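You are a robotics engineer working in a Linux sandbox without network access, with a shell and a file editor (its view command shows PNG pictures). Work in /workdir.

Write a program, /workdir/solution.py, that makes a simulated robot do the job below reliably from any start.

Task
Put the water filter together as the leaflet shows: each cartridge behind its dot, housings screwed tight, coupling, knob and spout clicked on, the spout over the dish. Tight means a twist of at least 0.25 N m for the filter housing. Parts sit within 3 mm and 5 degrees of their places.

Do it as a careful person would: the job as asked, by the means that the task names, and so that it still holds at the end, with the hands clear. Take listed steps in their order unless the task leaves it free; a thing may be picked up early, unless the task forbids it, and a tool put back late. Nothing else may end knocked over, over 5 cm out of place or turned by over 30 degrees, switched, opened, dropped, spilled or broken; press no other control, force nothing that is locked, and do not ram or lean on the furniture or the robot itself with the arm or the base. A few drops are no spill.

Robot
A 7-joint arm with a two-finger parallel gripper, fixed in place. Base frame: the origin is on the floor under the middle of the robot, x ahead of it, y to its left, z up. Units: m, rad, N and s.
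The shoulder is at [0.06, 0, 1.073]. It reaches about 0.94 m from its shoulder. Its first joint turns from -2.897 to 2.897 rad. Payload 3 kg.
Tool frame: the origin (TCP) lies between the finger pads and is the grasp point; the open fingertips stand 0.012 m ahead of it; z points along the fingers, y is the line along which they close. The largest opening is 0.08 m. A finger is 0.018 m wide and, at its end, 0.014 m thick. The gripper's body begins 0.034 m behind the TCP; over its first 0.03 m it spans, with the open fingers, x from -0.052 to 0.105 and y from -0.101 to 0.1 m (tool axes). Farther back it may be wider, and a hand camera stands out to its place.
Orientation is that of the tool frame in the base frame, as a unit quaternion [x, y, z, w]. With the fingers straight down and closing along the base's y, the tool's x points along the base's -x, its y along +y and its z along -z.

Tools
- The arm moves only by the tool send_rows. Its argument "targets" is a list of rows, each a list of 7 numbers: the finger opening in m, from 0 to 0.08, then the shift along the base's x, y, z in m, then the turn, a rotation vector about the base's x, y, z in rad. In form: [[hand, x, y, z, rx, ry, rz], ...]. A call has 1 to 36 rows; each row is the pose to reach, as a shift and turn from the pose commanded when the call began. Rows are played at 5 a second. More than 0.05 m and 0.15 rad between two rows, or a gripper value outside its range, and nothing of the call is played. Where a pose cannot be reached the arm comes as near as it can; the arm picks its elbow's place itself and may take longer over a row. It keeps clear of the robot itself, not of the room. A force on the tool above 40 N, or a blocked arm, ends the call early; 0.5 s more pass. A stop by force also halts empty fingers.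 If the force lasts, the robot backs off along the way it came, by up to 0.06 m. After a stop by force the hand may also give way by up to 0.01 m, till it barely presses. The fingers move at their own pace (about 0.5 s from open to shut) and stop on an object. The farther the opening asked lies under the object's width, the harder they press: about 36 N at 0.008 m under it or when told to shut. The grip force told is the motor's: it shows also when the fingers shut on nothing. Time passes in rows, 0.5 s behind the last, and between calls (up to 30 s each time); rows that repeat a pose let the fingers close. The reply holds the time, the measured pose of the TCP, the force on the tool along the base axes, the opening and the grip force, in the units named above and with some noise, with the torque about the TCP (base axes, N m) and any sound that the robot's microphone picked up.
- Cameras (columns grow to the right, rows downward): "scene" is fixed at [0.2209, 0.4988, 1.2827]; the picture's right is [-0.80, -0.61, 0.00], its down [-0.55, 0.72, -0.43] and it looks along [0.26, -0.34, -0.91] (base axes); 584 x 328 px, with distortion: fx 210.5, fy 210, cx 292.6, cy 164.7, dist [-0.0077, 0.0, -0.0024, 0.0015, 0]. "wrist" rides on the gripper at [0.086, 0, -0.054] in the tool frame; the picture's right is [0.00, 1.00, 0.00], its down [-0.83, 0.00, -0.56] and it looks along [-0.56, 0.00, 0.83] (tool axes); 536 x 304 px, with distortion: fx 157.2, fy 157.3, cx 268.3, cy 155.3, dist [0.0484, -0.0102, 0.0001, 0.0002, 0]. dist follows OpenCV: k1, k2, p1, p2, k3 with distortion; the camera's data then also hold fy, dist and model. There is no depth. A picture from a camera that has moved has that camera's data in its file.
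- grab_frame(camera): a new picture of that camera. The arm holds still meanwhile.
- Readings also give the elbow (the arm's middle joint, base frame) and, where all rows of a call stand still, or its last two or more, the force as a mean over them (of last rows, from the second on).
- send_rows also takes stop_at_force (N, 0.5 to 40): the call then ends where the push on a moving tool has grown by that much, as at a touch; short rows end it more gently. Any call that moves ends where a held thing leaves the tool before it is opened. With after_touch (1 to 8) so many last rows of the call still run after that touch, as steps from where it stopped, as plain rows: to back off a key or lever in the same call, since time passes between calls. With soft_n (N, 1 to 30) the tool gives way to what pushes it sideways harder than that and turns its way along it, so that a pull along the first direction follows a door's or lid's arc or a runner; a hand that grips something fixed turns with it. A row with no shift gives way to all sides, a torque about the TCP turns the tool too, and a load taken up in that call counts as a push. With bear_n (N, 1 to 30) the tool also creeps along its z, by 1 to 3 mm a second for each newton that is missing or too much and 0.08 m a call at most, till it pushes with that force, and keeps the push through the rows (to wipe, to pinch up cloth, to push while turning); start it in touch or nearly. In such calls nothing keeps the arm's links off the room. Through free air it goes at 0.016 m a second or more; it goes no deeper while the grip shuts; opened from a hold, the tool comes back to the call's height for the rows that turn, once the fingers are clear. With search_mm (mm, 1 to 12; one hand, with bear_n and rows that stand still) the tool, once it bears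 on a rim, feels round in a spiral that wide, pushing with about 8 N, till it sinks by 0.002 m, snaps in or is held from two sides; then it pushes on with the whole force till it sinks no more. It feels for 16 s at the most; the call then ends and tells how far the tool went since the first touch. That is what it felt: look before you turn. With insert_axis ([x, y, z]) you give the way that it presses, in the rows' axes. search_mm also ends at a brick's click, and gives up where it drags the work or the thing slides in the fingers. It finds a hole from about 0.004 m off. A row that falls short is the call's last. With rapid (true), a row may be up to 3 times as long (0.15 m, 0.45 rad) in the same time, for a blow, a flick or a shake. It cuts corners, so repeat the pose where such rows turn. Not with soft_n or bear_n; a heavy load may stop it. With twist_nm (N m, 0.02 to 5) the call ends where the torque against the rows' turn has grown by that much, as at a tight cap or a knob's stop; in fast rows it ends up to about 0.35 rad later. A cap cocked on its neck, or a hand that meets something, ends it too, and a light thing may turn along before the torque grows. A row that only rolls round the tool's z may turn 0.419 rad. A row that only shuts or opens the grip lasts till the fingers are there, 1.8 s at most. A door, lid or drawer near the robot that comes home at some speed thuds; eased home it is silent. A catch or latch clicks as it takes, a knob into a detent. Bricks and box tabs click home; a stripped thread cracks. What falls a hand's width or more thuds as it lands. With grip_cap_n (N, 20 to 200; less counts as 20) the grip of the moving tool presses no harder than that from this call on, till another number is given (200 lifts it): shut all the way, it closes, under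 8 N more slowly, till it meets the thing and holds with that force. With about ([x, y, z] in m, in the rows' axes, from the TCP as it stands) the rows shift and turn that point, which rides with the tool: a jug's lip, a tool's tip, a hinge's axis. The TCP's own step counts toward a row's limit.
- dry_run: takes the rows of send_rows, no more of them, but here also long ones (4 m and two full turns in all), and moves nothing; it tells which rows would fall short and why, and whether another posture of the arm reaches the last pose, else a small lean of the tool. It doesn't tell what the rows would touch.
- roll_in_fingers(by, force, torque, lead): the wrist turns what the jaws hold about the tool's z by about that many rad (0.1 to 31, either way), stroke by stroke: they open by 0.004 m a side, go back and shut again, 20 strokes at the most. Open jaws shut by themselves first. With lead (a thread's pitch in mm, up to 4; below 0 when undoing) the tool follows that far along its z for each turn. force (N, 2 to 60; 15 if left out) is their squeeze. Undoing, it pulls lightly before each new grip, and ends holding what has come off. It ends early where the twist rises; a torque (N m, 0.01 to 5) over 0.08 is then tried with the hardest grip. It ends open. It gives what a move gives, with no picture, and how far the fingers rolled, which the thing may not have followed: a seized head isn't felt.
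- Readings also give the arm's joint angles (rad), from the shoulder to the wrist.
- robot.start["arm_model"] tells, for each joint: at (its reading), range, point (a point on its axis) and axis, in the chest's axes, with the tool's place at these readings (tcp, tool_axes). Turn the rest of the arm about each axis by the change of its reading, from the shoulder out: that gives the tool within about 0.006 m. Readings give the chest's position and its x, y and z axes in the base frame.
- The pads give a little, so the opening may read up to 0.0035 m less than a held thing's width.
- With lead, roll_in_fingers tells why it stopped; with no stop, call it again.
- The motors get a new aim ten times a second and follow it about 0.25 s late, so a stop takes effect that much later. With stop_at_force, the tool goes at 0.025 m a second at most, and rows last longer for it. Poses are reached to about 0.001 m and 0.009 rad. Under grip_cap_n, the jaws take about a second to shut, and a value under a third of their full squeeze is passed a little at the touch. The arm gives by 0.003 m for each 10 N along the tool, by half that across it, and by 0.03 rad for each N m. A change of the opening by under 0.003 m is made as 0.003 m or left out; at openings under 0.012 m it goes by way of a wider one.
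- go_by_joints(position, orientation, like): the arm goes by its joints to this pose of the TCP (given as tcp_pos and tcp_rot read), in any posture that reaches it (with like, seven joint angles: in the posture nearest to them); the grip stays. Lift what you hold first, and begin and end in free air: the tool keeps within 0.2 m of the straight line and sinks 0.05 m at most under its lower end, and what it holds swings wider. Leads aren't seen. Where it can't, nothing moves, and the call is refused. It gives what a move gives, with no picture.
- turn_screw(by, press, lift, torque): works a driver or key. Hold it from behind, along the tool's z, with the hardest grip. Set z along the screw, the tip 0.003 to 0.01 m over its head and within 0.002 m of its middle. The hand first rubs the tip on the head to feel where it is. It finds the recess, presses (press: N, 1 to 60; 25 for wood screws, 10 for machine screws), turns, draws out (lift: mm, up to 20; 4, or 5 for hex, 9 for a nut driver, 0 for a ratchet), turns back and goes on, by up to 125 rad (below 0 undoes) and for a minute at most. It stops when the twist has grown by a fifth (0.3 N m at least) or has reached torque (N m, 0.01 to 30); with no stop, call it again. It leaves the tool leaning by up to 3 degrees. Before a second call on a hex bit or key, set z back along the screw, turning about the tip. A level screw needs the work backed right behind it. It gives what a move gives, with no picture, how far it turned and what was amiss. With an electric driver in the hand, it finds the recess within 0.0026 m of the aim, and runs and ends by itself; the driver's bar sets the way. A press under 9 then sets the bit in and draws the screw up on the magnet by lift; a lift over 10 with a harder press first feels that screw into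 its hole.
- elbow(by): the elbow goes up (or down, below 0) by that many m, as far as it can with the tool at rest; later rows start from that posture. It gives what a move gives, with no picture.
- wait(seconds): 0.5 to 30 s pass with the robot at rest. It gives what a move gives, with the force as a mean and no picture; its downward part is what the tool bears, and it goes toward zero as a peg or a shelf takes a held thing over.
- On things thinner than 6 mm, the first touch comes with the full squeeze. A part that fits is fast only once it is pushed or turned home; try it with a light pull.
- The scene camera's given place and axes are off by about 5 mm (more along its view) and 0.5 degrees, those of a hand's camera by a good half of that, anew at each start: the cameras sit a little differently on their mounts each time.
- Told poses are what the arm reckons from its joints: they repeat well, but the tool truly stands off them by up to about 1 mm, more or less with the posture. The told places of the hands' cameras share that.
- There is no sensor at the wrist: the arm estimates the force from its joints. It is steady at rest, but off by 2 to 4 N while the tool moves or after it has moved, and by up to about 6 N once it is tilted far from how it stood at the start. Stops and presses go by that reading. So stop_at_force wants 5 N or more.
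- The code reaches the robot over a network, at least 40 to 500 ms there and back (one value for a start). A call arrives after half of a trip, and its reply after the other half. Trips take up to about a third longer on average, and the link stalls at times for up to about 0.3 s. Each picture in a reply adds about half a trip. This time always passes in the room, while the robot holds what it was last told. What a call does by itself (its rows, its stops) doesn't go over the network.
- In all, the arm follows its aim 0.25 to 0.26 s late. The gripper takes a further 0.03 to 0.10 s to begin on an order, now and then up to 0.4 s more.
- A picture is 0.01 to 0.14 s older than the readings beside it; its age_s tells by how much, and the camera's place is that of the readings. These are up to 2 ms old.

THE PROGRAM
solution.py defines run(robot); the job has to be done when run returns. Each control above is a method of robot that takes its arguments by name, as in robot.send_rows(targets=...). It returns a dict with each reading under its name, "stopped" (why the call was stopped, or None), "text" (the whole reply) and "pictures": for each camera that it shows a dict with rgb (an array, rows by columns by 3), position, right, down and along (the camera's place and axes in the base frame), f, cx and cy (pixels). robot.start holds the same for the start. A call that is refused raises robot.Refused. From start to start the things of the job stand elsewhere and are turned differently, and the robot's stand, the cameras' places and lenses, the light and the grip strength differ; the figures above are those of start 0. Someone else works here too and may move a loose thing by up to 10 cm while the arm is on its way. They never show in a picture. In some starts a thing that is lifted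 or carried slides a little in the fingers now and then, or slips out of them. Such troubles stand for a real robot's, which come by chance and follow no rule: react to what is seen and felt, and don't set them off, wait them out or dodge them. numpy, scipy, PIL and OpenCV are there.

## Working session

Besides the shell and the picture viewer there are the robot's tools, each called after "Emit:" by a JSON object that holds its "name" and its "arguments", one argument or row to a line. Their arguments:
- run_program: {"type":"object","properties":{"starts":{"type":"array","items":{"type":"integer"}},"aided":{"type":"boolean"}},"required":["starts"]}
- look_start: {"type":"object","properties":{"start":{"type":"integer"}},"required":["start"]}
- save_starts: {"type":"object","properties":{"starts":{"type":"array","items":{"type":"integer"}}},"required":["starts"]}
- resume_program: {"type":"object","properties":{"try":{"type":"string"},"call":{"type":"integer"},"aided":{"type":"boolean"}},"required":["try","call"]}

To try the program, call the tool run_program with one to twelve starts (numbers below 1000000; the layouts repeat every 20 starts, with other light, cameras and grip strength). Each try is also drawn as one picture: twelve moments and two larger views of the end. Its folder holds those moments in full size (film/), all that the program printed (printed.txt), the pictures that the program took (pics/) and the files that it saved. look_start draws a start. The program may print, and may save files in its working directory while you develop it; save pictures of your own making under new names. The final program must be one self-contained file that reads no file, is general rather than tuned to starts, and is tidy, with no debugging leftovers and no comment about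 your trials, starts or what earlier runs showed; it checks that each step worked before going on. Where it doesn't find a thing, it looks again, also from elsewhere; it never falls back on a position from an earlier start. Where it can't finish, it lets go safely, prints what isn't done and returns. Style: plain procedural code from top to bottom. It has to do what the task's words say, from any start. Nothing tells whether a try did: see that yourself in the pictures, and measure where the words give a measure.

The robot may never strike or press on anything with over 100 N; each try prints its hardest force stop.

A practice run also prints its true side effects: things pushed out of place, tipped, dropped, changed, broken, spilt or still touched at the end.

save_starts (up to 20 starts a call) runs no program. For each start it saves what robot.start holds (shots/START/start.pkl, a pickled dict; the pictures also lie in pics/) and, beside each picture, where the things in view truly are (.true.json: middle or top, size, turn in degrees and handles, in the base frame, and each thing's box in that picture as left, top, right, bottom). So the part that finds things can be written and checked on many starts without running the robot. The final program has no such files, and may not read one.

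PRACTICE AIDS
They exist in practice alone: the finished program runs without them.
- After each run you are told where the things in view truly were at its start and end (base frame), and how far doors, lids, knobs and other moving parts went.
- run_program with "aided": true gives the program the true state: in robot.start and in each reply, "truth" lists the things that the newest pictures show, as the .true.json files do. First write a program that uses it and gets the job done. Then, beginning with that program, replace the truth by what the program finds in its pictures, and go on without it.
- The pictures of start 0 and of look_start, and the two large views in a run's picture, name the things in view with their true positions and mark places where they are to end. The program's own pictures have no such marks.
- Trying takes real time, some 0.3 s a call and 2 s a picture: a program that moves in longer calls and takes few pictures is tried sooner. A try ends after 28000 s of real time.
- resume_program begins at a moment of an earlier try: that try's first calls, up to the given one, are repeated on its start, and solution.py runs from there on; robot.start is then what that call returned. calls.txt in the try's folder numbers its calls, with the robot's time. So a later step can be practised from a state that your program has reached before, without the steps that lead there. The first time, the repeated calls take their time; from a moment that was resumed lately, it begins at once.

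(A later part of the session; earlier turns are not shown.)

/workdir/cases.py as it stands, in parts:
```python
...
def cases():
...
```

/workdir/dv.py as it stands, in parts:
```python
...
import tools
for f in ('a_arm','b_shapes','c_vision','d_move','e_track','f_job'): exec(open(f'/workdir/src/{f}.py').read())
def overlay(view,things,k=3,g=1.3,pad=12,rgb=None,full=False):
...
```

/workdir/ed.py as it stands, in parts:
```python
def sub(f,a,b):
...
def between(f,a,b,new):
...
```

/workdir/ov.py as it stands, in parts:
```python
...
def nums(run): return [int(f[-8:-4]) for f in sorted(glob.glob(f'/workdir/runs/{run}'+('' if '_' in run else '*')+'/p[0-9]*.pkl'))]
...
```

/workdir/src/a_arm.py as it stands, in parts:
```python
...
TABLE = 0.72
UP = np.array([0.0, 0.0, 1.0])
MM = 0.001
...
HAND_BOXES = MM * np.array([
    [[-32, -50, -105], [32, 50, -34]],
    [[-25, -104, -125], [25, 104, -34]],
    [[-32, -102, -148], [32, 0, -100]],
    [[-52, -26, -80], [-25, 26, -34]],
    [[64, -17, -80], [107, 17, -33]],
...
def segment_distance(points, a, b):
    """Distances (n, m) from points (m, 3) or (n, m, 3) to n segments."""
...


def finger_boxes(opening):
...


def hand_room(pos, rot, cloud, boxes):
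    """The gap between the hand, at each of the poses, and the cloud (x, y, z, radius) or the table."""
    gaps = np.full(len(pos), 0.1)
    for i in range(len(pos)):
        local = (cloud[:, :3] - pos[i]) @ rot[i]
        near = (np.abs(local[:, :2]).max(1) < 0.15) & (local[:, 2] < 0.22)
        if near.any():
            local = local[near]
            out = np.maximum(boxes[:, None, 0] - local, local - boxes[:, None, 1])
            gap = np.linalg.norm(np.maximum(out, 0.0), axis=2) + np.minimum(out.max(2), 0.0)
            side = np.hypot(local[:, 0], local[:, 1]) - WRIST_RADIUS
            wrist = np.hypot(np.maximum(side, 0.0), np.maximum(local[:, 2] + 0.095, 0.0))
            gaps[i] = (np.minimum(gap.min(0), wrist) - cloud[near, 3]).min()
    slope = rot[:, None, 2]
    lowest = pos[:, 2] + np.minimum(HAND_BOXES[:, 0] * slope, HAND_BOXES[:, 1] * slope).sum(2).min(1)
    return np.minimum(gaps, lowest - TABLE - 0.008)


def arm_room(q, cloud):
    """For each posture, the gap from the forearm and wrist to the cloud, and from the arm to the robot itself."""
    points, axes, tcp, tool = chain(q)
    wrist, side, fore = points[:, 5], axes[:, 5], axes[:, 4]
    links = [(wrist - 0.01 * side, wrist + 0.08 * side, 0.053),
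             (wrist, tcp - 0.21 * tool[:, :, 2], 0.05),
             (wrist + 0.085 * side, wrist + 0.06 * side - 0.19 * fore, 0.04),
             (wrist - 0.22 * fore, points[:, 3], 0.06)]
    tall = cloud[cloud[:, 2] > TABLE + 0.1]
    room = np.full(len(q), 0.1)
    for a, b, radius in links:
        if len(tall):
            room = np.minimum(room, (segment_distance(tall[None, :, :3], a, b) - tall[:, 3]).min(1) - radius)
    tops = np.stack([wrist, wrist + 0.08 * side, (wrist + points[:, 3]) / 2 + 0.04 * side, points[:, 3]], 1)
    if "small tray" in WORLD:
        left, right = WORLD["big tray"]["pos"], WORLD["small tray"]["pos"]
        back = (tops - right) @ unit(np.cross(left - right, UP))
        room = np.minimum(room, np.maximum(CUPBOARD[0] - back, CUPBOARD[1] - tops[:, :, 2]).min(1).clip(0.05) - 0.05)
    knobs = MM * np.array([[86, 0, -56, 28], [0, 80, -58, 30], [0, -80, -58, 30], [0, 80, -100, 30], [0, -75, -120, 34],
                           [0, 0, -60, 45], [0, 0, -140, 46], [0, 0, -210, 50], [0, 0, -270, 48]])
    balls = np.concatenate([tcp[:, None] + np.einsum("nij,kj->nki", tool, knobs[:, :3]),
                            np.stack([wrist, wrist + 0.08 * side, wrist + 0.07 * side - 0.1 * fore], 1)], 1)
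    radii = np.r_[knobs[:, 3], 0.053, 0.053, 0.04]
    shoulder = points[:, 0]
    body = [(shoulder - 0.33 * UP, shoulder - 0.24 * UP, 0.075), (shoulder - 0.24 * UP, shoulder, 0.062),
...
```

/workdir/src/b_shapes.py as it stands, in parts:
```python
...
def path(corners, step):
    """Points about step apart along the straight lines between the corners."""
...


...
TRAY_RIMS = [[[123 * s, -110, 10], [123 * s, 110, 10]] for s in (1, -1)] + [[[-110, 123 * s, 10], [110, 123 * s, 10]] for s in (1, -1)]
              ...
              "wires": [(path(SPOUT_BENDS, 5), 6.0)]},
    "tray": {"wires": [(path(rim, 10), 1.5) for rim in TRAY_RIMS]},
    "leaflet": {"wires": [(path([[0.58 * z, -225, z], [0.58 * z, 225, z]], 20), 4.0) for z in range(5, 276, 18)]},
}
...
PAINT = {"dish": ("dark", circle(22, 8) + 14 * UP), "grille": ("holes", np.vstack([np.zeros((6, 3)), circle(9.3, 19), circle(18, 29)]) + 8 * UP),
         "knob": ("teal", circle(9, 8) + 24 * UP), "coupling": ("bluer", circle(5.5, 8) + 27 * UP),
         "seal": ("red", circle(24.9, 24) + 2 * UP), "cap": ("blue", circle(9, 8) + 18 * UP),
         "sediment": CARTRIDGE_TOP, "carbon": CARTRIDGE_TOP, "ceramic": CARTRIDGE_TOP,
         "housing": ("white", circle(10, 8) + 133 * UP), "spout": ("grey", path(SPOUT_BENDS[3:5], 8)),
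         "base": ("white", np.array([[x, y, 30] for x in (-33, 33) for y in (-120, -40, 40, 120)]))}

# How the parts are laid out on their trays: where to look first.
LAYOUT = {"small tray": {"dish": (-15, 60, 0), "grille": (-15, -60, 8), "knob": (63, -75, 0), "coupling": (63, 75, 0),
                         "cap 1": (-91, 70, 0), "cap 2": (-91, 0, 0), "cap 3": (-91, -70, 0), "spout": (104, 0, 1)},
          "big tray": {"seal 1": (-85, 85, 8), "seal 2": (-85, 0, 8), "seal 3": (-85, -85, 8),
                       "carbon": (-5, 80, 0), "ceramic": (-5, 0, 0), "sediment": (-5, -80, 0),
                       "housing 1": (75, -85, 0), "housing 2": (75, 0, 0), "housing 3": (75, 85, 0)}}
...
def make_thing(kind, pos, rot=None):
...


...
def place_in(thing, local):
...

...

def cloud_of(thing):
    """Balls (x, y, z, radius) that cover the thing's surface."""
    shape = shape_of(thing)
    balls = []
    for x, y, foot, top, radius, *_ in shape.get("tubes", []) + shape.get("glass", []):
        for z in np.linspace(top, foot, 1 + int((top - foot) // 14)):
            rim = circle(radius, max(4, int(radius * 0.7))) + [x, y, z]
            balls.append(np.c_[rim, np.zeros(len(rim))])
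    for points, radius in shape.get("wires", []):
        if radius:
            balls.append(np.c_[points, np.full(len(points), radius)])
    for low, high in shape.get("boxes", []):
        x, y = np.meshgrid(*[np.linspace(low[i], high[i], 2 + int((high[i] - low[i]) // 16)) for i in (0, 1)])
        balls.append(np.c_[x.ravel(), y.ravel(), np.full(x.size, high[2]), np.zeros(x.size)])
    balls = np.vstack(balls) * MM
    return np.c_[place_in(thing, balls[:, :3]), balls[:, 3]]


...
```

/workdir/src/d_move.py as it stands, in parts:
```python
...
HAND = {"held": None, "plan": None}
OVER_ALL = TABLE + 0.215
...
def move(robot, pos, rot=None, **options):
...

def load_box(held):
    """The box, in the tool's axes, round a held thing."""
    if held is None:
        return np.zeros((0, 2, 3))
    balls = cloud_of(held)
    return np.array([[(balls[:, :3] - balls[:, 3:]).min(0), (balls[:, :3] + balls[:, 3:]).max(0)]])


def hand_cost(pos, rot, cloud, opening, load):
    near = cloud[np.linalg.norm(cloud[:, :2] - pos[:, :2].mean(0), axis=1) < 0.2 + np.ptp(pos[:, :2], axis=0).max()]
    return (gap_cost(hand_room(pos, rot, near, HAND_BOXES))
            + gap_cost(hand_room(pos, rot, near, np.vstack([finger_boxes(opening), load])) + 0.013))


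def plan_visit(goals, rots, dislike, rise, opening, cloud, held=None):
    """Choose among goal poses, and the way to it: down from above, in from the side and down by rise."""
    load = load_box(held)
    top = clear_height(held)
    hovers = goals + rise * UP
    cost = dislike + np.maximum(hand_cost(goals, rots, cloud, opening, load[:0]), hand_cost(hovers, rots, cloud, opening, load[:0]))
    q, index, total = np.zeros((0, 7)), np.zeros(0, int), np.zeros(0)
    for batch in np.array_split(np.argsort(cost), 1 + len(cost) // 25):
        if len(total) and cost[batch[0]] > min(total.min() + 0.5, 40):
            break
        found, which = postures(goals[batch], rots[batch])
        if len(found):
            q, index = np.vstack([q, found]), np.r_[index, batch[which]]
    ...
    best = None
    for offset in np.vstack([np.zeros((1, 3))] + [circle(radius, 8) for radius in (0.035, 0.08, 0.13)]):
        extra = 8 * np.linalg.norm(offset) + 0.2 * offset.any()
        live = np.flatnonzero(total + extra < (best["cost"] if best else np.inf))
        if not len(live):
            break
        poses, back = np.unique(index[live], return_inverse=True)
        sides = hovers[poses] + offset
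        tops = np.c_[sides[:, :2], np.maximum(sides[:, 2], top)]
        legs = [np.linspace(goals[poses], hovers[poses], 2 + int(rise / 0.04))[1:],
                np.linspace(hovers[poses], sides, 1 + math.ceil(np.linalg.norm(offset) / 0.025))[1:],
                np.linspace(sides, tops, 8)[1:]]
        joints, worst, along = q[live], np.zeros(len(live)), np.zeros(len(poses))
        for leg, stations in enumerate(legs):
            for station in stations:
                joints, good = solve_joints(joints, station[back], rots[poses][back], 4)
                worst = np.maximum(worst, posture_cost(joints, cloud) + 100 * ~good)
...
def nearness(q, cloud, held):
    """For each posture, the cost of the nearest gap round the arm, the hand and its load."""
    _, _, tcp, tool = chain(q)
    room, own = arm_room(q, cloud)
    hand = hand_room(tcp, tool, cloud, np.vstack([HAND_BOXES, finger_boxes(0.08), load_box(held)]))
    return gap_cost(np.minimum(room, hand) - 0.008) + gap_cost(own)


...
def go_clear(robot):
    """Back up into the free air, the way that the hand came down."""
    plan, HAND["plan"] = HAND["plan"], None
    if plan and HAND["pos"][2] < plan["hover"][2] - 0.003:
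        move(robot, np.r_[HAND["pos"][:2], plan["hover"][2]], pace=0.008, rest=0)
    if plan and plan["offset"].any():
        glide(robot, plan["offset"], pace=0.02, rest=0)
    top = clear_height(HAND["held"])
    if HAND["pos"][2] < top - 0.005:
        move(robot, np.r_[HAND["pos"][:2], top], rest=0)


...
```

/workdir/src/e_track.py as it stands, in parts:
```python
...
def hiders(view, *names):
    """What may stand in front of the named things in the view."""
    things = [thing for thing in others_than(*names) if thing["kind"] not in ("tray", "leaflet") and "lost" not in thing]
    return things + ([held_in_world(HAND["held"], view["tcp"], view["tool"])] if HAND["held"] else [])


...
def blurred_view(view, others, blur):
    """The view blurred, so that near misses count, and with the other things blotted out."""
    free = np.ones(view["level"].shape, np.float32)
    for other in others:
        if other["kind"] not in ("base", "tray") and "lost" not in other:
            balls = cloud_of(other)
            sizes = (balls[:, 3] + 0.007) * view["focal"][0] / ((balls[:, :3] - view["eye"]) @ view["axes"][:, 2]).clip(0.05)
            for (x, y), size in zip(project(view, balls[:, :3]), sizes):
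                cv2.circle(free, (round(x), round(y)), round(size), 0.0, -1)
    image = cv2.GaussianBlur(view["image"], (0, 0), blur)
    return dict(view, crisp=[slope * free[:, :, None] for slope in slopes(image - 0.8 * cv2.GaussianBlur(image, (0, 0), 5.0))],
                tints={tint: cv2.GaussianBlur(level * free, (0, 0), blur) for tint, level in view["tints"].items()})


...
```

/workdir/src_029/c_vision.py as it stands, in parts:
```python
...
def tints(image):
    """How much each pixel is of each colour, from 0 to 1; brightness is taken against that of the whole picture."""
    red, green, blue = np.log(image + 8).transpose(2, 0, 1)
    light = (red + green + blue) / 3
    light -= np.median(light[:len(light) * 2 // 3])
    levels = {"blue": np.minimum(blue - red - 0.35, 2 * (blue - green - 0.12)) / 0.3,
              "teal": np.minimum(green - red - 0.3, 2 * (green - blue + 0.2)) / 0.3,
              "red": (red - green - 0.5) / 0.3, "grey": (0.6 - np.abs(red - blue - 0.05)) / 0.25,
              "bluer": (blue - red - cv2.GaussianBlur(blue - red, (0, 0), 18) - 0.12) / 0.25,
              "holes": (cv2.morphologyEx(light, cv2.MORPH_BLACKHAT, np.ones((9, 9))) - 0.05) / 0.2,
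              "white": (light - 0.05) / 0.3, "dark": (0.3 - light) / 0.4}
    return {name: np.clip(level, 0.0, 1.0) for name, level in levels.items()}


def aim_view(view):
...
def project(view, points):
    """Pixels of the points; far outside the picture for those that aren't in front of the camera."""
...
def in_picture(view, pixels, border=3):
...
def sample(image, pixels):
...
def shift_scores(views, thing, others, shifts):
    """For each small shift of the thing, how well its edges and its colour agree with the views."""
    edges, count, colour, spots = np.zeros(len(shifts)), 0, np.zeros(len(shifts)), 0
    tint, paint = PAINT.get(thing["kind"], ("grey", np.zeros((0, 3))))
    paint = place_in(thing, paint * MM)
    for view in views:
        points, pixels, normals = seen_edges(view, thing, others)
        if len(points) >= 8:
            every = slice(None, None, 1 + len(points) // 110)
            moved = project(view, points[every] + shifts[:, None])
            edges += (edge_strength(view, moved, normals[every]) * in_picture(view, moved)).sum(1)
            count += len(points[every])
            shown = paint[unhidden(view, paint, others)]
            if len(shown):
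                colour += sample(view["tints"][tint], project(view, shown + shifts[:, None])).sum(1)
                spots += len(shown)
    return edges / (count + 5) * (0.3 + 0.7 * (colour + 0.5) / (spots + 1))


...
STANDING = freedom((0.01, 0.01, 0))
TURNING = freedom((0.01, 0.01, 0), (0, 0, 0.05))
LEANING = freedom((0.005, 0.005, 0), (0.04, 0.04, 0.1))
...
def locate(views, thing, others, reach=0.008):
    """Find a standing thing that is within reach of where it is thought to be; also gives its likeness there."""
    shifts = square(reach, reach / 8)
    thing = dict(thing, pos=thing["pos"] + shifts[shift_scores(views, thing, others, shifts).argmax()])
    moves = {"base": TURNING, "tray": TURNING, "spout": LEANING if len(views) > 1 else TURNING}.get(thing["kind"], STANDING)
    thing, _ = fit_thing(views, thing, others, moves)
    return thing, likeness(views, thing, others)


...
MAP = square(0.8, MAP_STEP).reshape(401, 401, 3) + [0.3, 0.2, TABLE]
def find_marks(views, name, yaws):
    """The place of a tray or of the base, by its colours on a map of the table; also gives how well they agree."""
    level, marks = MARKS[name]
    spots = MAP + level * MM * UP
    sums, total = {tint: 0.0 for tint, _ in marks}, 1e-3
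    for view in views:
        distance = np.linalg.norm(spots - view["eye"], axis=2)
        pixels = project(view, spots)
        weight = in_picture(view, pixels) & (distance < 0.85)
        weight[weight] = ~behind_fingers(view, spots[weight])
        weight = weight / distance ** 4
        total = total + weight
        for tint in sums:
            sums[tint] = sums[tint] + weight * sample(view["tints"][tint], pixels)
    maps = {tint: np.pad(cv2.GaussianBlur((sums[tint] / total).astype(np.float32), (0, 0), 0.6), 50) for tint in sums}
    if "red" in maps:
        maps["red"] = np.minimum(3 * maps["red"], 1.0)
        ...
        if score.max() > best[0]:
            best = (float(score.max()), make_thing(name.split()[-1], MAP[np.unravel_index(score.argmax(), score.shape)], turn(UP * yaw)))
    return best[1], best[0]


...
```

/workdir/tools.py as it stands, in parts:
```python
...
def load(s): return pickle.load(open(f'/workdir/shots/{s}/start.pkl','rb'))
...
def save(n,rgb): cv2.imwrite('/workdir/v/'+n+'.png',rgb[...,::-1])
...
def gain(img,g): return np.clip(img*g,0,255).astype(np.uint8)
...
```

```bash
cd /workdir && cat src/z_dev.py build.sh exp_drop.py ed.py sm.sh lg.sh; cat fd.py cases.py; cat ov.py cv.py; ls runs | tail -30
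```

```text
import pickle, time
DEV = {"n": 0, "truth": None, "t0": time.time(), "halt": 0}
def fmt(x):
    if isinstance(x, np.ndarray): return str(np.round(x, 4).tolist())
    if isinstance(x, (float, np.floating)): return "%.4g" % x
    return str(x)
LOG = open("log.txt", "w", buffering=1)
def debug(*a): print("   ", *[fmt(x) for x in a], file=LOG)
KNOWN = ("clock", "tcp_", "wrist_force", "torque", "width", "gripper_force", "joint", "elbow", "chest")
class Spy:
    def __init__(s, robot): s.r = robot; s.start = robot.start; s.Refused = robot.Refused; s.calls = 0; DEV["truth"] = robot.start.get("truth")
    def __getattr__(s, name):
        def call(**kw):
            r = getattr(s.r, name)(**kw); s.calls += 1
            if r.get("truth"): DEV["truth"] = r["truth"]
            if name == "grab_frame":
                p = dict(r["pictures"][kw["camera"]]); p["rgb"] = cv2.imencode(".png", p["rgb"])[1]
                pickle.dump(dict(p=p, width=HAND.get("width"), world=WORLD, fitted=FITTED, err=CAMERA["error"], held=HAND.get("held"), truth=r.get("truth"), at=CAMERA["at"], axes=CAMERA["axes"]), open("p%04d.pkl" % s.calls, "wb"))
                print("#%d look" % s.calls, file=LOG)
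            elif "tcp_pos" in r:
                extra = " | ".join(l for l in r["text"].split("\n") if not l.startswith(KNOWN))
                print("#%d %s %s t%.0f p%s F%s T%s w%s q%s %s" % (s.calls, name[:5], {k: v for k, v in kw.items() if k not in ("targets", "position", "orientation", "like")} or "", r["clock"], r["tcp_pos"], r["wrist_force"], r["torque"], r["width"], np.round(r["joint angles"], 1).tolist() if name != "send_rows" else "", extra), file=LOG)
                if DEV.get("strict") and "passed its limit" in r["text"]: raise SystemExit("hard stop")
            return r
        return call
NAMES = {"water filter base": "base", "housing seal": "seal", "sediment cartridge": "sediment", "carbon cartridge": "carbon", "ceramic cartridge": "ceramic", "cartridge cap": "cap", "drip dish": "dish", "drip grille": "grille", "filter housing": "housing", "inlet coupling": "coupling"}
BASES = [[0.464, 0.142], [0.49, 0.143], [0.551, 0.141], [0.396, 0.464], [0.505, 0.289], [0.429, 0.139], [0.584, 0.148], [0.404, 0.243], [0.421, 0.429], [0.579, 0.298], [0.451, 0.155], [0.436, 0.255], [0.601, 0.207], [0.501, 0.308], [0.547, 0.14], [0.565, 0.154], [0.502, 0.143], [0.516, 0.255], [0.457, 0.159], [0.401, 0.295]]
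def held_truth(view, thing):
    kind = HAND["held"]["kind"]
    ts = [t for t in DEV["truth"] or [] if NAMES.get(t["name"], t["name"].split()[-1]) == kind]
    if not ts or kind == "spout": return ""
    mid = place_in(thing, UP * grip_of(kind)["top"] / 2)
    t = min(ts, key=lambda t: np.linalg.norm(t["centre"] - mid))
    return "T" + str(np.round((t["centre"] - mid) @ view["tool"] * 1e3, 1).tolist()).replace(" ", "") + str(t["tilt"])
def seal_truth(tag, local):
    seat = place_in(WORLD["base"], local)
    debug(tag, [(np.round((t["centre"] - seat) * 1e3 - [0, 0, 2], 0).tolist(), t["tilt"]) for t in DEV["truth"] or [] if "seal" in t["name"] and np.linalg.norm(t["centre"] - seat) < 0.04])
def dev_steps(steps, robot):
    layout = int(np.linalg.norm(np.array(BASES) - place_in(WORLD["base"], np.array([-0.0325, -0.013, 0]))[:2], axis=1).argmin())
    want = SUBSET.get(layout)
    debug("layout", layout, want)
    DEV["layout"] = layout
    if want is None: return steps
    if isinstance(want, int): return [(n, l) for n, l in steps if l[1] == NECKS[want][1] or n == "spout"]
    return [(n, l) for n, l in steps if n.split()[0] in want]
SUBSET = {6:("seal",),11:("seal","dish"),8:("seal",),10:("seal","dish"),19:("seal","dish"),7:("seal","dish")}
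#!/bin/bash
cd /workdir; cat src/[a-f]_*.py src/z_dev.py $1 > solution.py; python -m py_compile solution.py

def look_round(robot, spot, height, lean):
    out = (spot - ARM["point"][0]) * [1, 1, 0]
    over = ARM["point"][0] * [1, 1, 0] + unit(out) * np.clip(np.linalg.norm(out), 0.33, 0.74) + height * UP
    return [look_from(robot, over, bearing_of(spot) + spin, lean) for spin in (0.0, 1.0, -1.0)]

def run(robot):
    robot = Spy(robot)
    learn_arm(robot.start); learn_camera(robot.start); note(robot.start); HAND["opening"] = 0.08
    far_views = survey(robot)
    study_base(robot, far_views); study_tray(robot, "big tray", far_views); study_tray(robot, "small tray", far_views)
    dev_steps([], robot)
    rng = np.random.default_rng(DEV["layout"])
    for name in ["knob", "coupling", "dish", "grille", "cap 1", "cap 2", "spout", "sediment", "carbon", "housing 1", "ceramic", "housing 2"]:
        debug("=====", name)
        try:
            take(robot, name)
            kind = HAND["held"]["kind"]
            goal = place_in(WORLD["base"], np.array([-0.06 * rng.random(), rng.uniform(-0.14, 0.12), 0]))
            go_clear(robot)
            way = (goal - HAND["pos"]) * [1, 1, 0]; part = rng.choice([0, 0.35, 0.55, 0.75, 1.0]); n = max(2, int(np.linalg.norm(way) * max(part, 0.1) / 0.04))
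            rows = [[0.0, *(way * part * (i + 1) / n).tolist(), 0, 0, 0] for i in range(n)]
            rows += [[0.08, *(way * part * (n + 1) / n).tolist(), 0, 0, 0]] * 8
            held, HAND["held"], HAND["opening"] = HAND["held"], None, 0.08
            note(robot.send_rows(targets=rows)); robot.wait(seconds=2)
            WORLD[name] = dict(held_in_world(held, HAND["pos"], HAND["rot"]), lost=True)
            spot = middle_of(WORLD[name]); WORLD[name]["pos"][2] = TABLE
            debug("DROP", name, part, spot)
            views = look_round(robot, spot, 1.0, -0.15)
            thing, score = search_poses(views, name, spot, 0.2, 0.006)
            mid = middle_of(thing)
            known = [middle_of(o) for o in others_than(name) if o["kind"] == kind]
            ts = [t for t in DEV["truth"] or [] if NAMES.get(t["name"], "") == kind and all(np.linalg.norm(t["centre"] - k) > 0.015 for k in known)]
            debug("FAR", name, mid, round(math.degrees(math.acos(thing["rot"][2, 2]))), score, [(t["centre"], t["tilt"]) for t in ts])
            if ts and ts[0]["centre"][2] < 0.7:
                del WORLD[name]; continue
            if ts and np.linalg.norm(mid - ts[0]["centre"]) > 0.02:
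                mid = np.array(ts[0]["centre"])
            else:
                WORLD[name] = thing
            views = look_round(robot, mid, mid[2] + (0.15 if grip_of(kind)["top"] > 0.05 else 0.085), 0.0)
            thing, score = search_poses(views, name, mid, 0, 0.003)
            debug("NEAR", name, middle_of(thing), round(math.degrees(math.acos(thing["rot"][2, 2]))), score)
            WORLD[name] = thing
        except Trouble as t:
            debug("TROUBLE", t)
            if HAND["held"]: HAND["held"] = None; set_fingers(robot, 0.08)
    go_clear(robot)
def sub(f,a,b):
    f='/workdir/src/'+f.replace('.py','')+'.py'; s=open(f).read(); assert s.count(a)==1,(f,a,s.count(a)); open(f,'w').write(s.replace(a,b))
def between(f,a,b,new):
    f='/workdir/src/'+f.replace('.py','')+'.py'; s=open(f).read(); i=s.index(a); j=s.index(b,i+1) if b else len(s); open(f,'w').write(s[:i]+new+s[j:])
#!/bin/bash
# summary of a run's log: debug lines only
f=$(ls -d runs/$1*)/log.txt
awk -v from="$2" 'BEGIN{on=(from=="")} index($0,"===== " from){on=1} on' $f | grep -v '^#.*' | grep -Ev "^    (${X:-part|travel|plan}) " | sed 's/^    //' | tr '\n' ';' | sed 's/=====/\n==/g' | cut -c1-${W:-900}; echo
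#!/bin/bash
# usage: lg.sh run from to
f=$(ls -d runs/$1*)/log.txt
sed -n "${2:-1},${3:-9999}p" $f | sed -E 's/ \| stops so far[^|]*//; s/ q stops so far.*//; s/ q mean force: \[[^]]*\]//; s/ T\[[^]]*\]//; s/send_ //; s/the commanded pose is now the measured one//; s/\(the readings are from after the stop\)//' | grep -v ' look$' | cut -c1-${W:-210}
from cv import *
import time
def debug(*a): pass
def tilt(t): return round(math.degrees(math.acos(np.clip(t['rot'][2,2],-1,1))))
def case(r,ns,name,spot,reach=0.1,step=0.006):
    vd=[V(r,n) for n in ns]; setw(vd[-1][1]); views=[v for v,d in vd]
    t0=time.time(); th,sc=search_poses(views,name,np.array(spot) if spot is not None else middle_of(WORLD[name]),reach,step)
    k=th['kind']; T=[t for v,d in vd for t in tru(d,k,middle_of(th))][:1]
    print(r,name,np.round(middle_of(th),3),tilt(th),'%.2f'%sc,T,'%.0fs'%(time.time()-t0)); return th,views
if __name__=='__main__':
    ims=[]
    for r,w,name,k in (('030_start11',"isn't on its seat",'seal 3',2),('030_start8','slipped','seal 3',2),('029_start10',"isn't on its seat",'seal 2',2),('029_start5','slipped','seal 2',2),('029_start8','spout slipped','spout',2)):
        N=nums(r); i=N.index(after(r,w,0))
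        th,views=case(r,N[i+k:i+k+3],name,None)
        ims+=[crop(v,[th],250,15) for v in views[:2]]
    out(ims,5)
from cv import *
import re
def cases():
    o=[]
    for r in ('031_start0','031_start2','031_start14','031_start15'):
        L=open(f'runs/{r}/log.txt').read().split('\n'); looks=[]
        for l in L:
            if l.endswith(' look'): looks.append(int(l.split()[0][1:]))
            m=re.match(r' +(DROP|FAR|NEAR) ([a-z]+(?: [123](?= [\[01]))?) (?:[\d.]+ )?(\[[^]]*\])',l)
            if m:
                k,name,p=m.groups(); p=np.array(eval(p))
                if k=='DROP': c=dict(r=r,name=name if name.split()[0] in('cap','housing') else name.split()[0],spot=p)
                elif k=='FAR': c.update(far=looks[-3:],pf=p)
                else: c.update(near=looks[-3:],pn=p); o.append(c)
    return o
from dv import *
from pv import P
import os
def V(run,n):
    d=P(run,n); CAMERA['at']=d['at']; CAMERA['axes']=d['axes']; CAMERA['error']=d['err']
    v=make_view(d['p'],d['width']); v['rgb']=d['p']['rgb']; return v,d
def crop(v,things,size=320,pad=8,g=1.3,dots=True):
    allp=[seen_edges(aim_view(v),t,[o for o in things if o is not t])[1] for t in things]
    uv=allp[0] if len(allp[0]) else np.array([[0,0],[535,303.]])
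    c=(uv.min(0)+uv.max(0))/2; h=np.ptp(uv,axis=0).max()/2+pad; k=size/(2*h)
    M=np.array([[-k,0,size/2+k*c[0]],[0,-k,size/2+k*c[1]]])
    im=gain(cv2.warpAffine(v.get('rgb',v['image']),M,(size,size),flags=cv2.INTER_CUBIC),g)
    if dots:
        for u in np.vstack(allp): cv2.circle(im,tuple(np.round((M[:,:2]@u+M[:,2])*16).astype(int).tolist()),14,(0,255,0),-1,cv2.LINE_AA,4)
    return im
def label(im,t): cv2.putText(im,str(t),(3,13),0,0.45,(255,255,0),1,cv2.LINE_AA); return im
def out(ims,cols):
    if os.path.exists('/workdir/v/a.png'): os.remove('/workdir/v/a.png')
    save('a',sheet(ims,cols))
def nums(run): return [int(f[-8:-4]) for f in sorted(glob.glob(f'/workdir/runs/{run}'+('' if '_' in run else '*')+'/p[0-9]*.pkl'))]
def VS(run,sl=slice(None)): return [V(run,n)[0] for n in nums(run)[sl]]
from ov import *
def spot(v,p,half,size=300,g=1.6):
    c=project(aim_view(v),p); h=half*v['focal'][0]/((p-v['eye'])@v['axes'])[2]; k=size/(2*h)
    M=np.array([[-k,0,size/2+k*c[0]],[0,-k,size/2+k*c[1]]])
    return gain(cv2.warpAffine(v['rgb'],M,(size,size),flags=cv2.INTER_CUBIC),g)
def after(run,word,k=0,nth=0):
    """number of the look before (k=0) or k looks after the nth log line with word"""
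    L=open(glob.glob(f'/workdir/runs/{run}/log.txt')[0]).read().split('\n'); i=[j for j,l in enumerate(L) if word in l][nth]
    ns=[(j,int(l.split()[0][1:])) for j,l in enumerate(L) if l.endswith(' look')]
    return ns[max(a for a,(j,n) in enumerate(ns) if j<i)+k][1]
def setw(d): WORLD.clear(); WORLD.update(d['world']); FITTED.clear(); FITTED.update(d['fitted']); HAND['held']=d['held']
def tru(d,word,p=None): return [(t['centre'],t['tilt']) for t in d['truth'] or [] if word in t['name'] and (p is None or np.linalg.norm((t['centre']-p)[:2])<0.04)]
026_start14
026_start3
026_start7
026_start9
027_start0
027_start11
027_start3
027_start7
027_start9
028_start0
028_start3
028_start7
028_start9
029_start1
029_start10
029_start11
029_start2
029_start4
029_start5
029_start6
029_start8
030_start10
030_start11
030_start19
030_start6
030_start8
031_start0
031_start14
031_start15
031_start2
```

```bash
cd /workdir && for f in runs/0{24,25,26,27,28,29,30,31}*/log.txt; do grep -B3 "TROUBLE.*slipped" $f | grep -v look | cut -c1-190 | sed "s|^|$(basename $(dirname $f)) |" | tail -4; done 2>/dev/null | sed -E 's/ T\[[^]]*\]//; s/\| stops so far[^|]*//' | head -70; ls runs | head -80 | tr '\n' ' '
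```

```text
027_start3 #163 send_  t230 p[0.1723, 0.6883, 0.8636] F[2.5, 0.6, -0.9] w0.035 q 
027_start3     plan 0 [0.0, 0.0, 0.0] [1.0, 0.4, 0.0, 2.0, -0.0, 0.7, 0.1]
027_start3 #164 send_  t232 p[0.1723, 0.6886, 0.8823] F[0.7, -0.1, 0.4] w0.0 q stopped in row 3: the held thing left the tool; the commanded pose is now the measured one
027_start3     TROUBLE the housing 2 slipped out of the fingers
029_start1 #380 send_  t624 p[0.3695, 0.5671, 0.8097] F[0.1, -1.4, -1.7] w0.0348 q 
029_start1     plan 0.12 [0.0, 0.0, 0.0] [0.3, 0.3, 0.0, 2.6, 0.0, 0.1, -0.1]
029_start1 #381 send_  t626 p[0.3691, 0.5663, 0.844] F[0.0, -1.0, 0.0] w0.0 q stopped in row 5: the held thing left the tool; the commanded pose is now the measured one
029_start1     TROUBLE the carbon slipped out of the fingers
029_start4     plan 0.03 [0.0, 0.0, 0.0] [0.7, 0.4, -0.0, 2.1, -0.2, 0.5, 0.9]
029_start4 #712 send_  t1122 p[0.4964, 0.6849, 0.8837] F[-2.1, -0.3, -0.4] w0.0348 q 
029_start4 #713 send_  t1123 p[0.4965, 0.6854, 0.9654] F[-2.2, 0.4, 0.2] w0.0 q stopped in row 4: the held thing left the tool; the commanded pose is now the measured one
029_start4     TROUBLE the housing 3 slipped out of the fingers
029_start5     plan 0.11 [0.0, 0.0, 0.0] [0.4, 0.3, 0.0, 2.6, 0.0, 0.2, -0.2]
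029_start5 #278 send_  t398 p[0.2507, 0.5031, 0.7741] F[1.4, 1.4, -0.5] w0.0044 q stops so far: 1, the hardest at 48 N
029_start5 #279 send_  t400 p[0.2507, 0.5034, 0.9328] F[1.3, 0.6, -1.5] w0.0 q heard: thud | stopped in row 6: the held thing left the tool; 
029_start5     TROUBLE the seal 2 slipped out of the fingers
029_start8     grip [1.4, 0.4, -0.0] [0.001, 0.013, -0.0] 0.54 0.33 
029_start8 #544 send_  t967 p[0.6263, 0.1923, 0.8963] F[-0.2, -0.1, 0.0] w0.0 q stopped in row 5: the held thing left the tool; the commanded pose is now the measured one
029_start8     TROUBLE the spout slipped out of the fingers
030_start10 #234 send_  t326 p[0.2602, 0.4212, 0.9481] F[-0.9, 0.1, 0.3] w0.0046 q stops so far: 1, the hardest at 42 N
030_start10     travel 0 1
030_start10 #235 go_by  t328 p[0.4288, 0.2619, 0.9485] F[2.5, -4.9, 0.2] w0.0 q[0.7, -0.1, -0.1, 2.5, -0.0, 0.7, 1.0] heard: thud | stopped: th
030_start10     TROUBLE the seal 3 slipped out of the fingers
030_start8     held [-0.0, 0.0, -0.0] [0.006, -0.002, 0.0] 0.94 0.78 0.781
030_start8     base [0.0, -0.0] -0.16 0.7
030_start8 #169 send_  t285 p[0.4695, 0.418, 0.8231] F[-0.8, -1.1, 0.6] w0.0 q stops so far: 1, the hardest at 40 N | stopped in row 7: the held thing left the tool; the commanded p
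030_start8     TROUBLE the seal 3 slipped out of the fingers
002_start1 003_start0 004_start0 005_start0 006_start0 007_start0 008_start0 009_start0 010_start0 011_start0 012_start0 013_start0 014_start0 015_start0 016_start0 017_start0 018_start0 019_start0 020_start0 021_start0 022_start11 022_start14 022_start3 022_start5 022_start7 022_start9 023_start0 024_start0 025_start0 026_start0 026_start11 026_start14 026_start3 026_start7 026_start9 027_start0 027_start11 027_start3 027_start7 027_start9 028_start0 028_start3 028_start7 028_start9 029_start1 029_start10 029_start11 029_start2 029_start4 029_start5 029_start6 029_start8 030_start10 030_start11 030_start19 030_start6 030_start8 031_start0 031_start14 031_start15 031_start2 
```

```bash
cd /workdir && cat > t.py <<'E'
import json,glob
for s in range(20):
    T={}
    for f in glob.glob(f'shots/{s}/pics/*.true.json'):
        d=json.load(open(f)); d=d['things'] if isinstance(d,dict) and 'things' in d else d
        for t in d: T[(t['name'],tuple(t.get('centre',t.get('top',[]))))]=t
    known=('water filter base','housing seal','sediment cartridge','carbon cartridge','ceramic cartridge','cartridge cap','drip dish','drip grille','filter housing','inlet coupling')
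    print(s,[(n,[round(x,2) for x in c],[round(x,2) for x in t.get('size',[])]) for (n,c),t in T.items() if n not in known])
E
python t.py | cut -c1-420; python - <<'E'
import cv2,glob,numpy as np
ims=[cv2.imread(sorted(glob.glob(f'/workdir/shots/{s}/pics/*scene.png'))[0]) for s in (0,3,7,9,12,16)]
ims=[cv2.resize(i,(584,328)) for i in ims]
cv2.imwrite('/workdir/v/a.png',np.vstack([np.hstack(ims[i:i+2]) for i in (0,2,4)]))
E
```

```text
0 []
1 []
2 []
3 []
4 []
5 []
6 []
7 []
8 []
9 []
10 []
11 []
12 []
13 []
14 []
15 []
16 []
17 []
18 []
19 []
```

View /workdir/v/a.png

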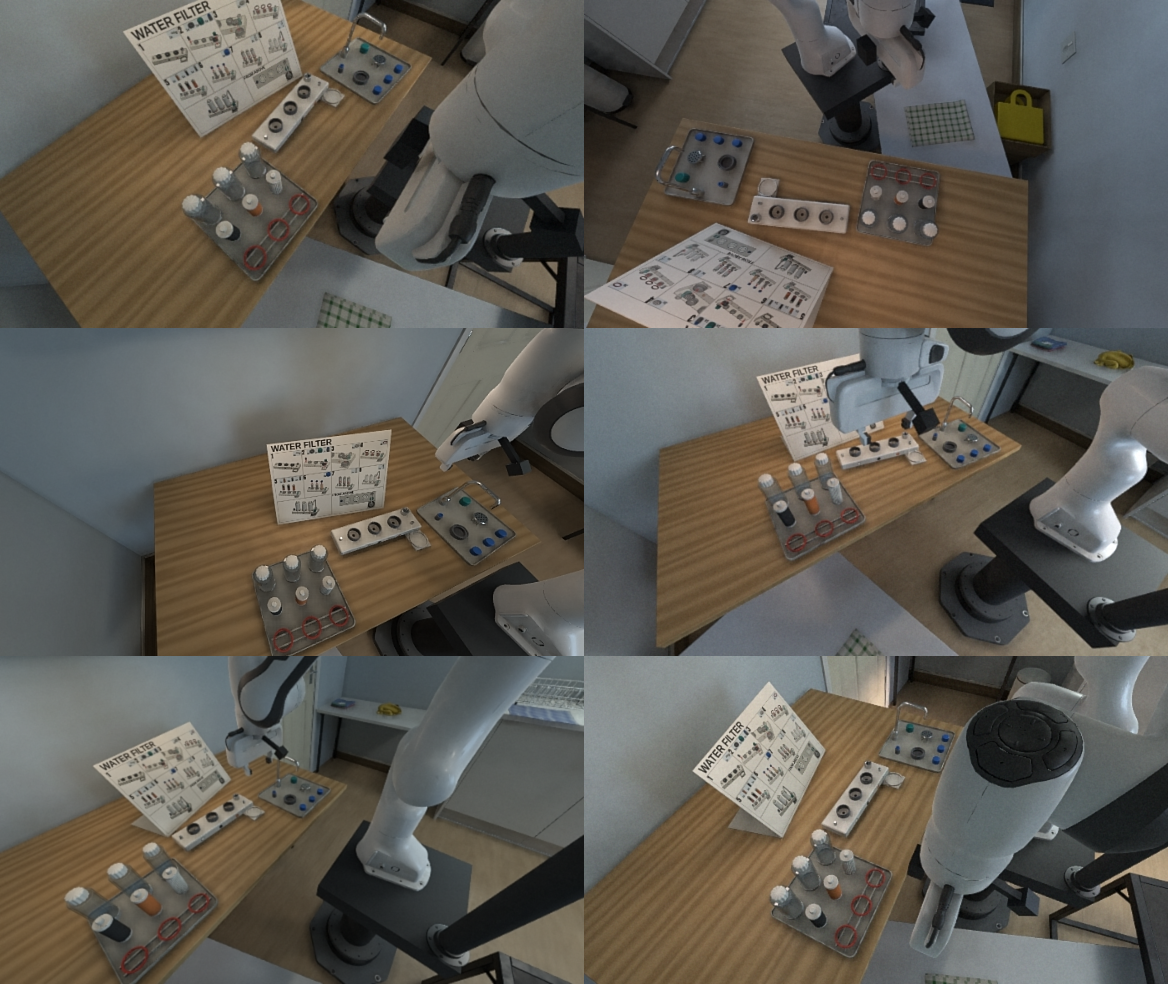

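```bash
cd /workdir && cat > t.py <<'E'
from cases import *
r='031_start0'
N=nums(r)
def ortho(v,tray,z,x0,x1,y0,y1,k=3):
    X,Y=np.meshgrid(np.arange(x0,x1,1/k),np.arange(y0,y1,1/k),indexing='ij')
    P=place_in(tray,np.stack([X,Y,0*X+z],2)*MM)
    im=gain(sample(v['rgb'],project(aim_view(v),P)),1.5)
    for x in range(x0,x1,10): cv2.line(im,(0,(x-x0)*k),(8,(x-x0)*k),(255,255,0)); 
    for x in range(x0,x1,20): cv2.putText(im,str(x),(10,(x-x0)*k+4),0,0.35,(255,255,0))
    for y in range(y0,y1,20): cv2.line(im,((y-y0)*k,0),((y-y0)*k,8),(255,255,0)); cv2.putText(im,str(y),((y-y0)*k-10,20),0,0.33,(255,255,0))
    return im
C=[c for c in cases() if c['r']==r]
best={}
for n in N[8:]:
    v,d=V(r,n); W=d['world']
    if 'small tray' not in W: continue
    for key,tray,loc in (('b','big tray',(-85,0,10)),('s','small tray',(-15,-60,10))):
        p=place_in(W[tray],np.array(loc)*MM); 
        if in_picture(aim_view(v),project(v,p),60) and (key=='b' or n>C[4]['far'][0]):
            dd=np.linalg.norm(p-v['eye'])
            if dd<best.get(key,(9,))[0]: best[key]=(dd,n)
print(best)
v,d=V(r,best['b'][1]); a=ortho(v,d['world']['big tray'],11,-130,-40,-140,140)
v,d=V(r,best['s'][1]); b=ortho(v,d['world']['small tray'],11,-60,30,-140,140)
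save('a',np.vstack([a,b]))
E
python t.py
```

```text
{'b': (np.float64(0.16849366824820328), 340), 's': (np.float64(0.19231688089757829), 251)}
```

View /workdir/v/a.png

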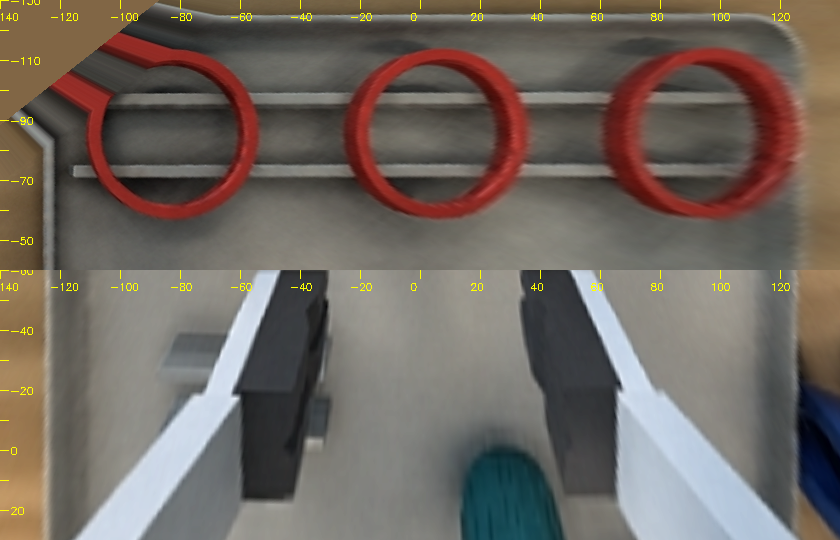

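```bash
cd /workdir && cp -r src src_031 && cat > t.py <<'E'
from ed import *
# ---- arm
between('a_arm','    slope = rot[:, None, 2]\n','def arm_room','''    return np.minimum(gaps, pos[:, 2] - depth_of(HAND_BOXES, rot) - TABLE - 0.008)


''')
sub('a_arm','def hand_room(','''def depth_of(boxes, rot):
    """How far the boxes reach below the TCP, for each of the tool's orientations."""
    slope = rot[:, None, 2]
    return -np.minimum(boxes[:, 0] * slope, boxes[:, 1] * slope).sum(2).min(1)


def hand_room(''')
between('a_arm','    tall = cloud[cloud[:, 2] > TABLE + 0.1]','    tops = np.stack','''    room = np.full(len(q), 0.1)
    for a, b, radius in links:
        lowest = np.minimum(a[:, 2], b[:, 2]) - radius
        room = np.minimum(room, lowest - TABLE - 0.01)
        tall = cloud[cloud[:, 2] > lowest.min() - 0.04]
        if len(tall):
            room = np.minimum(room, (segment_distance(tall[None, :, :3], a, b) - tall[:, 3]).min(1) - radius)
''')
# ---- shapes
sub('b_shapes','''    "tray": {"wires": [(path(rim, 10), 1.5) for rim in TRAY_RIMS]},
''','''    "big tray": {"wires": [(path(rim, 10), 1.5) for rim in TRAY_RIMS], "boxes": [([x, -116, 4], [x, 116, 12]) for x in (-97, -73)]},
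    "small tray": {"wires": [(path(rim, 10), 1.5) for rim in TRAY_RIMS], "boxes": [([x, -86, 4], [x, -34, 12]) for x in (-27, -3)],
                   "tubes": [(104, 0, 4, 20, 12, 8, 0, "")]},
''')
sub('b_shapes','''# How the parts are laid out''','''CORE = path([[0, 0, 15], [0, 0, 75]], 8)
PAINT_LYING = {"sediment": ("white", CORE), "carbon": ("black", CORE), "ceramic": ("orange", CORE), "knob": ("teal", CORE / 4),
               "cap": ("blue", CORE / 5), "housing": ("white", CORE / 4 + 112 * UP)}

# How the parts are laid out''')
sub('b_shapes','''def cloud_of(thing):''','''def tilt_of(thing):
    return math.acos(np.clip(thing["rot"][2, 2], -1.0, 1.0))


def paint_of(thing):
    paints = PAINT_LYING if tilt_of(thing) > 1 and thing["kind"] in PAINT_LYING else PAINT
    tint, spots = paints.get(thing["kind"], ("grey", np.zeros((0, 3))))
    return tint, place_in(thing, spots * MM)


def cloud_of(thing):''')
# ---- vision
sub('c_vision','''    tint, paint = PAINT.get(thing["kind"], ("grey", np.zeros((0, 3))))
    paint = place_in(thing, paint * MM)
''','''    tint, paint = paint_of(thing)
''')
sub('c_vision','''"white": (light - 0.05) / 0.3, "dark": (0.3 - light) / 0.4}''','''"orange": (red - blue - 0.7) / 0.4, "black": (-0.2 - light) / 0.4,
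              "white": (light - 0.05) / 0.3, "dark": (0.3 - light) / 0.4}''')
sub('c_vision','''    moves = {"base": TURNING, "tray": TURNING, "spout": LEANING if len(views) > 1 else TURNING}.get(thing["kind"], STANDING)
''','''    moves = STANDING if thing["kind"] in PAINT and thing["kind"] not in ("base", "spout") and tilt_of(thing) < 1 else TURNING
    if thing["kind"] == "spout" and len(views) > 1:
        moves = LEANING
''')
sub('c_vision','make_thing(name.split()[-1], MAP','make_thing(name, MAP')
sub('e_track','''if thing["kind"] not in ("tray", "leaflet") and "lost" not in thing]''','''if thing["kind"] in PAINT and "lost" not in thing]''')
sub('e_track','''        if other["kind"] not in ("base", "tray") and "lost" not in other:''','''        if other["kind"] not in ("base", *LAYOUT) and "lost" not in other:''')
# ---- moving
between('d_move','def load_box(held):','def hand_cost','''def load_boxes(held):
    """Boxes, in the tool's axes, round a held thing."""
    if held is None:
        return np.zeros((0, 2, 3))
    balls = cloud_of(held)
    pieces = np.array_split(balls[np.argsort(balls[:, :3] @ held["rot"][:, 2])], 5)
    return np.array([[(piece[:, :3] - piece[:, 3:]).min(0), (piece[:, :3] + piece[:, 3:]).max(0)] for piece in pieces])


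def clear_height(rots, held):
    """The height of the TCP at which the hand and its load pass over all the things."""
    return OVER_ALL + depth_of(np.vstack([HAND_BOXES, finger_boxes(0.08), load_boxes(held)]), rots)


''')
sub('d_move','''    load = load_box(held)
    top = clear_height(held)
''','''    load = load_boxes(held)
''')
sub('d_move','np.maximum(sides[:, 2], top)]','np.maximum(sides[:, 2], clear_height(rots[poses], held))]')
sub('d_move','finger_boxes(0.08), load_box(held)]','finger_boxes(0.08), load_boxes(held)]')
between('d_move','    top = clear_height(HAND["held"])',None,'''    top = clear_height(HAND["rot"][None], HAND["held"])[0]
    if HAND["pos"][2] < top - 0.005:
        move(robot, np.r_[HAND["pos"][:2], top], rest=0)
''')
E
python t.py && grep -n '"tray"\|load_box(' src/*.py; cat dv.py pv.py
```

```text
from tools import *
import tools
for f in ('a_arm','b_shapes','c_vision','d_move','e_track','f_job'): exec(open(f'/workdir/src/{f}.py').read())
def overlay(view,things,k=3,g=1.3,pad=12,rgb=None,full=False):
    im=gain(up(view['image'] if rgb is None else rgb,k),g); allp=[]
    for t in things:
        pts,px,nn=seen_edges(aim_view(view),t,[o for o in things if o is not t]); allp.append(px)
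        for u in px: cv2.circle(im,(int(round((u[0]+.5)*k-.5)),int(round((u[1]+.5)*k-.5))),0 if k<3 else 1,(0,255,0),-1)
    uv=np.vstack(allp)
    if len(uv) and not full:
        lo=np.maximum((uv.min(0)-pad)*k,0).astype(int); hi=((uv.max(0)+pad)*k).astype(int); im=im[lo[1]:hi[1],lo[0]:hi[0]]
    return np.ascontiguousarray(im[::-1,::-1])
def debug(*a): print('   ',*a)
from tools import *
import sys
def P(run,n):
    d=pickle.load(open(glob.glob(f'/workdir/runs/{run}/p{n:04d}.pkl' if '_' in run else f'/workdir/runs/{run}*/p{n:04d}.pkl')[0],'rb')); d['p']['rgb']=cv2.imdecode(d['p']['rgb'],1); return d
def show(run,ns,k=1.2,cols=2,g=1.3,crop=None,name='a'):
    ims=[]
    for n in ns:
        im=P(run,n)['p']['rgb'][::-1,::-1]
        if crop: im=im[crop[1]:crop[3],crop[0]:crop[2]]
        im=gain(up(np.ascontiguousarray(im),k),g); cv2.putText(im,str(n),(4,16),0,0.6,(255,255,0),2); ims.append(im)
    save(name,sheet(ims,cols))
if __name__=='__main__':
    import os
    if os.path.exists('/workdir/v/a.png'): os.remove('/workdir/v/a.png')
    run=sys.argv[1]; ns=[int(x) for x in sys.argv[2].split(',')]
    kw=eval('dict(%s)'%(sys.argv[3] if len(sys.argv)>3 else ''))
    show(run,ns,**kw)
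```

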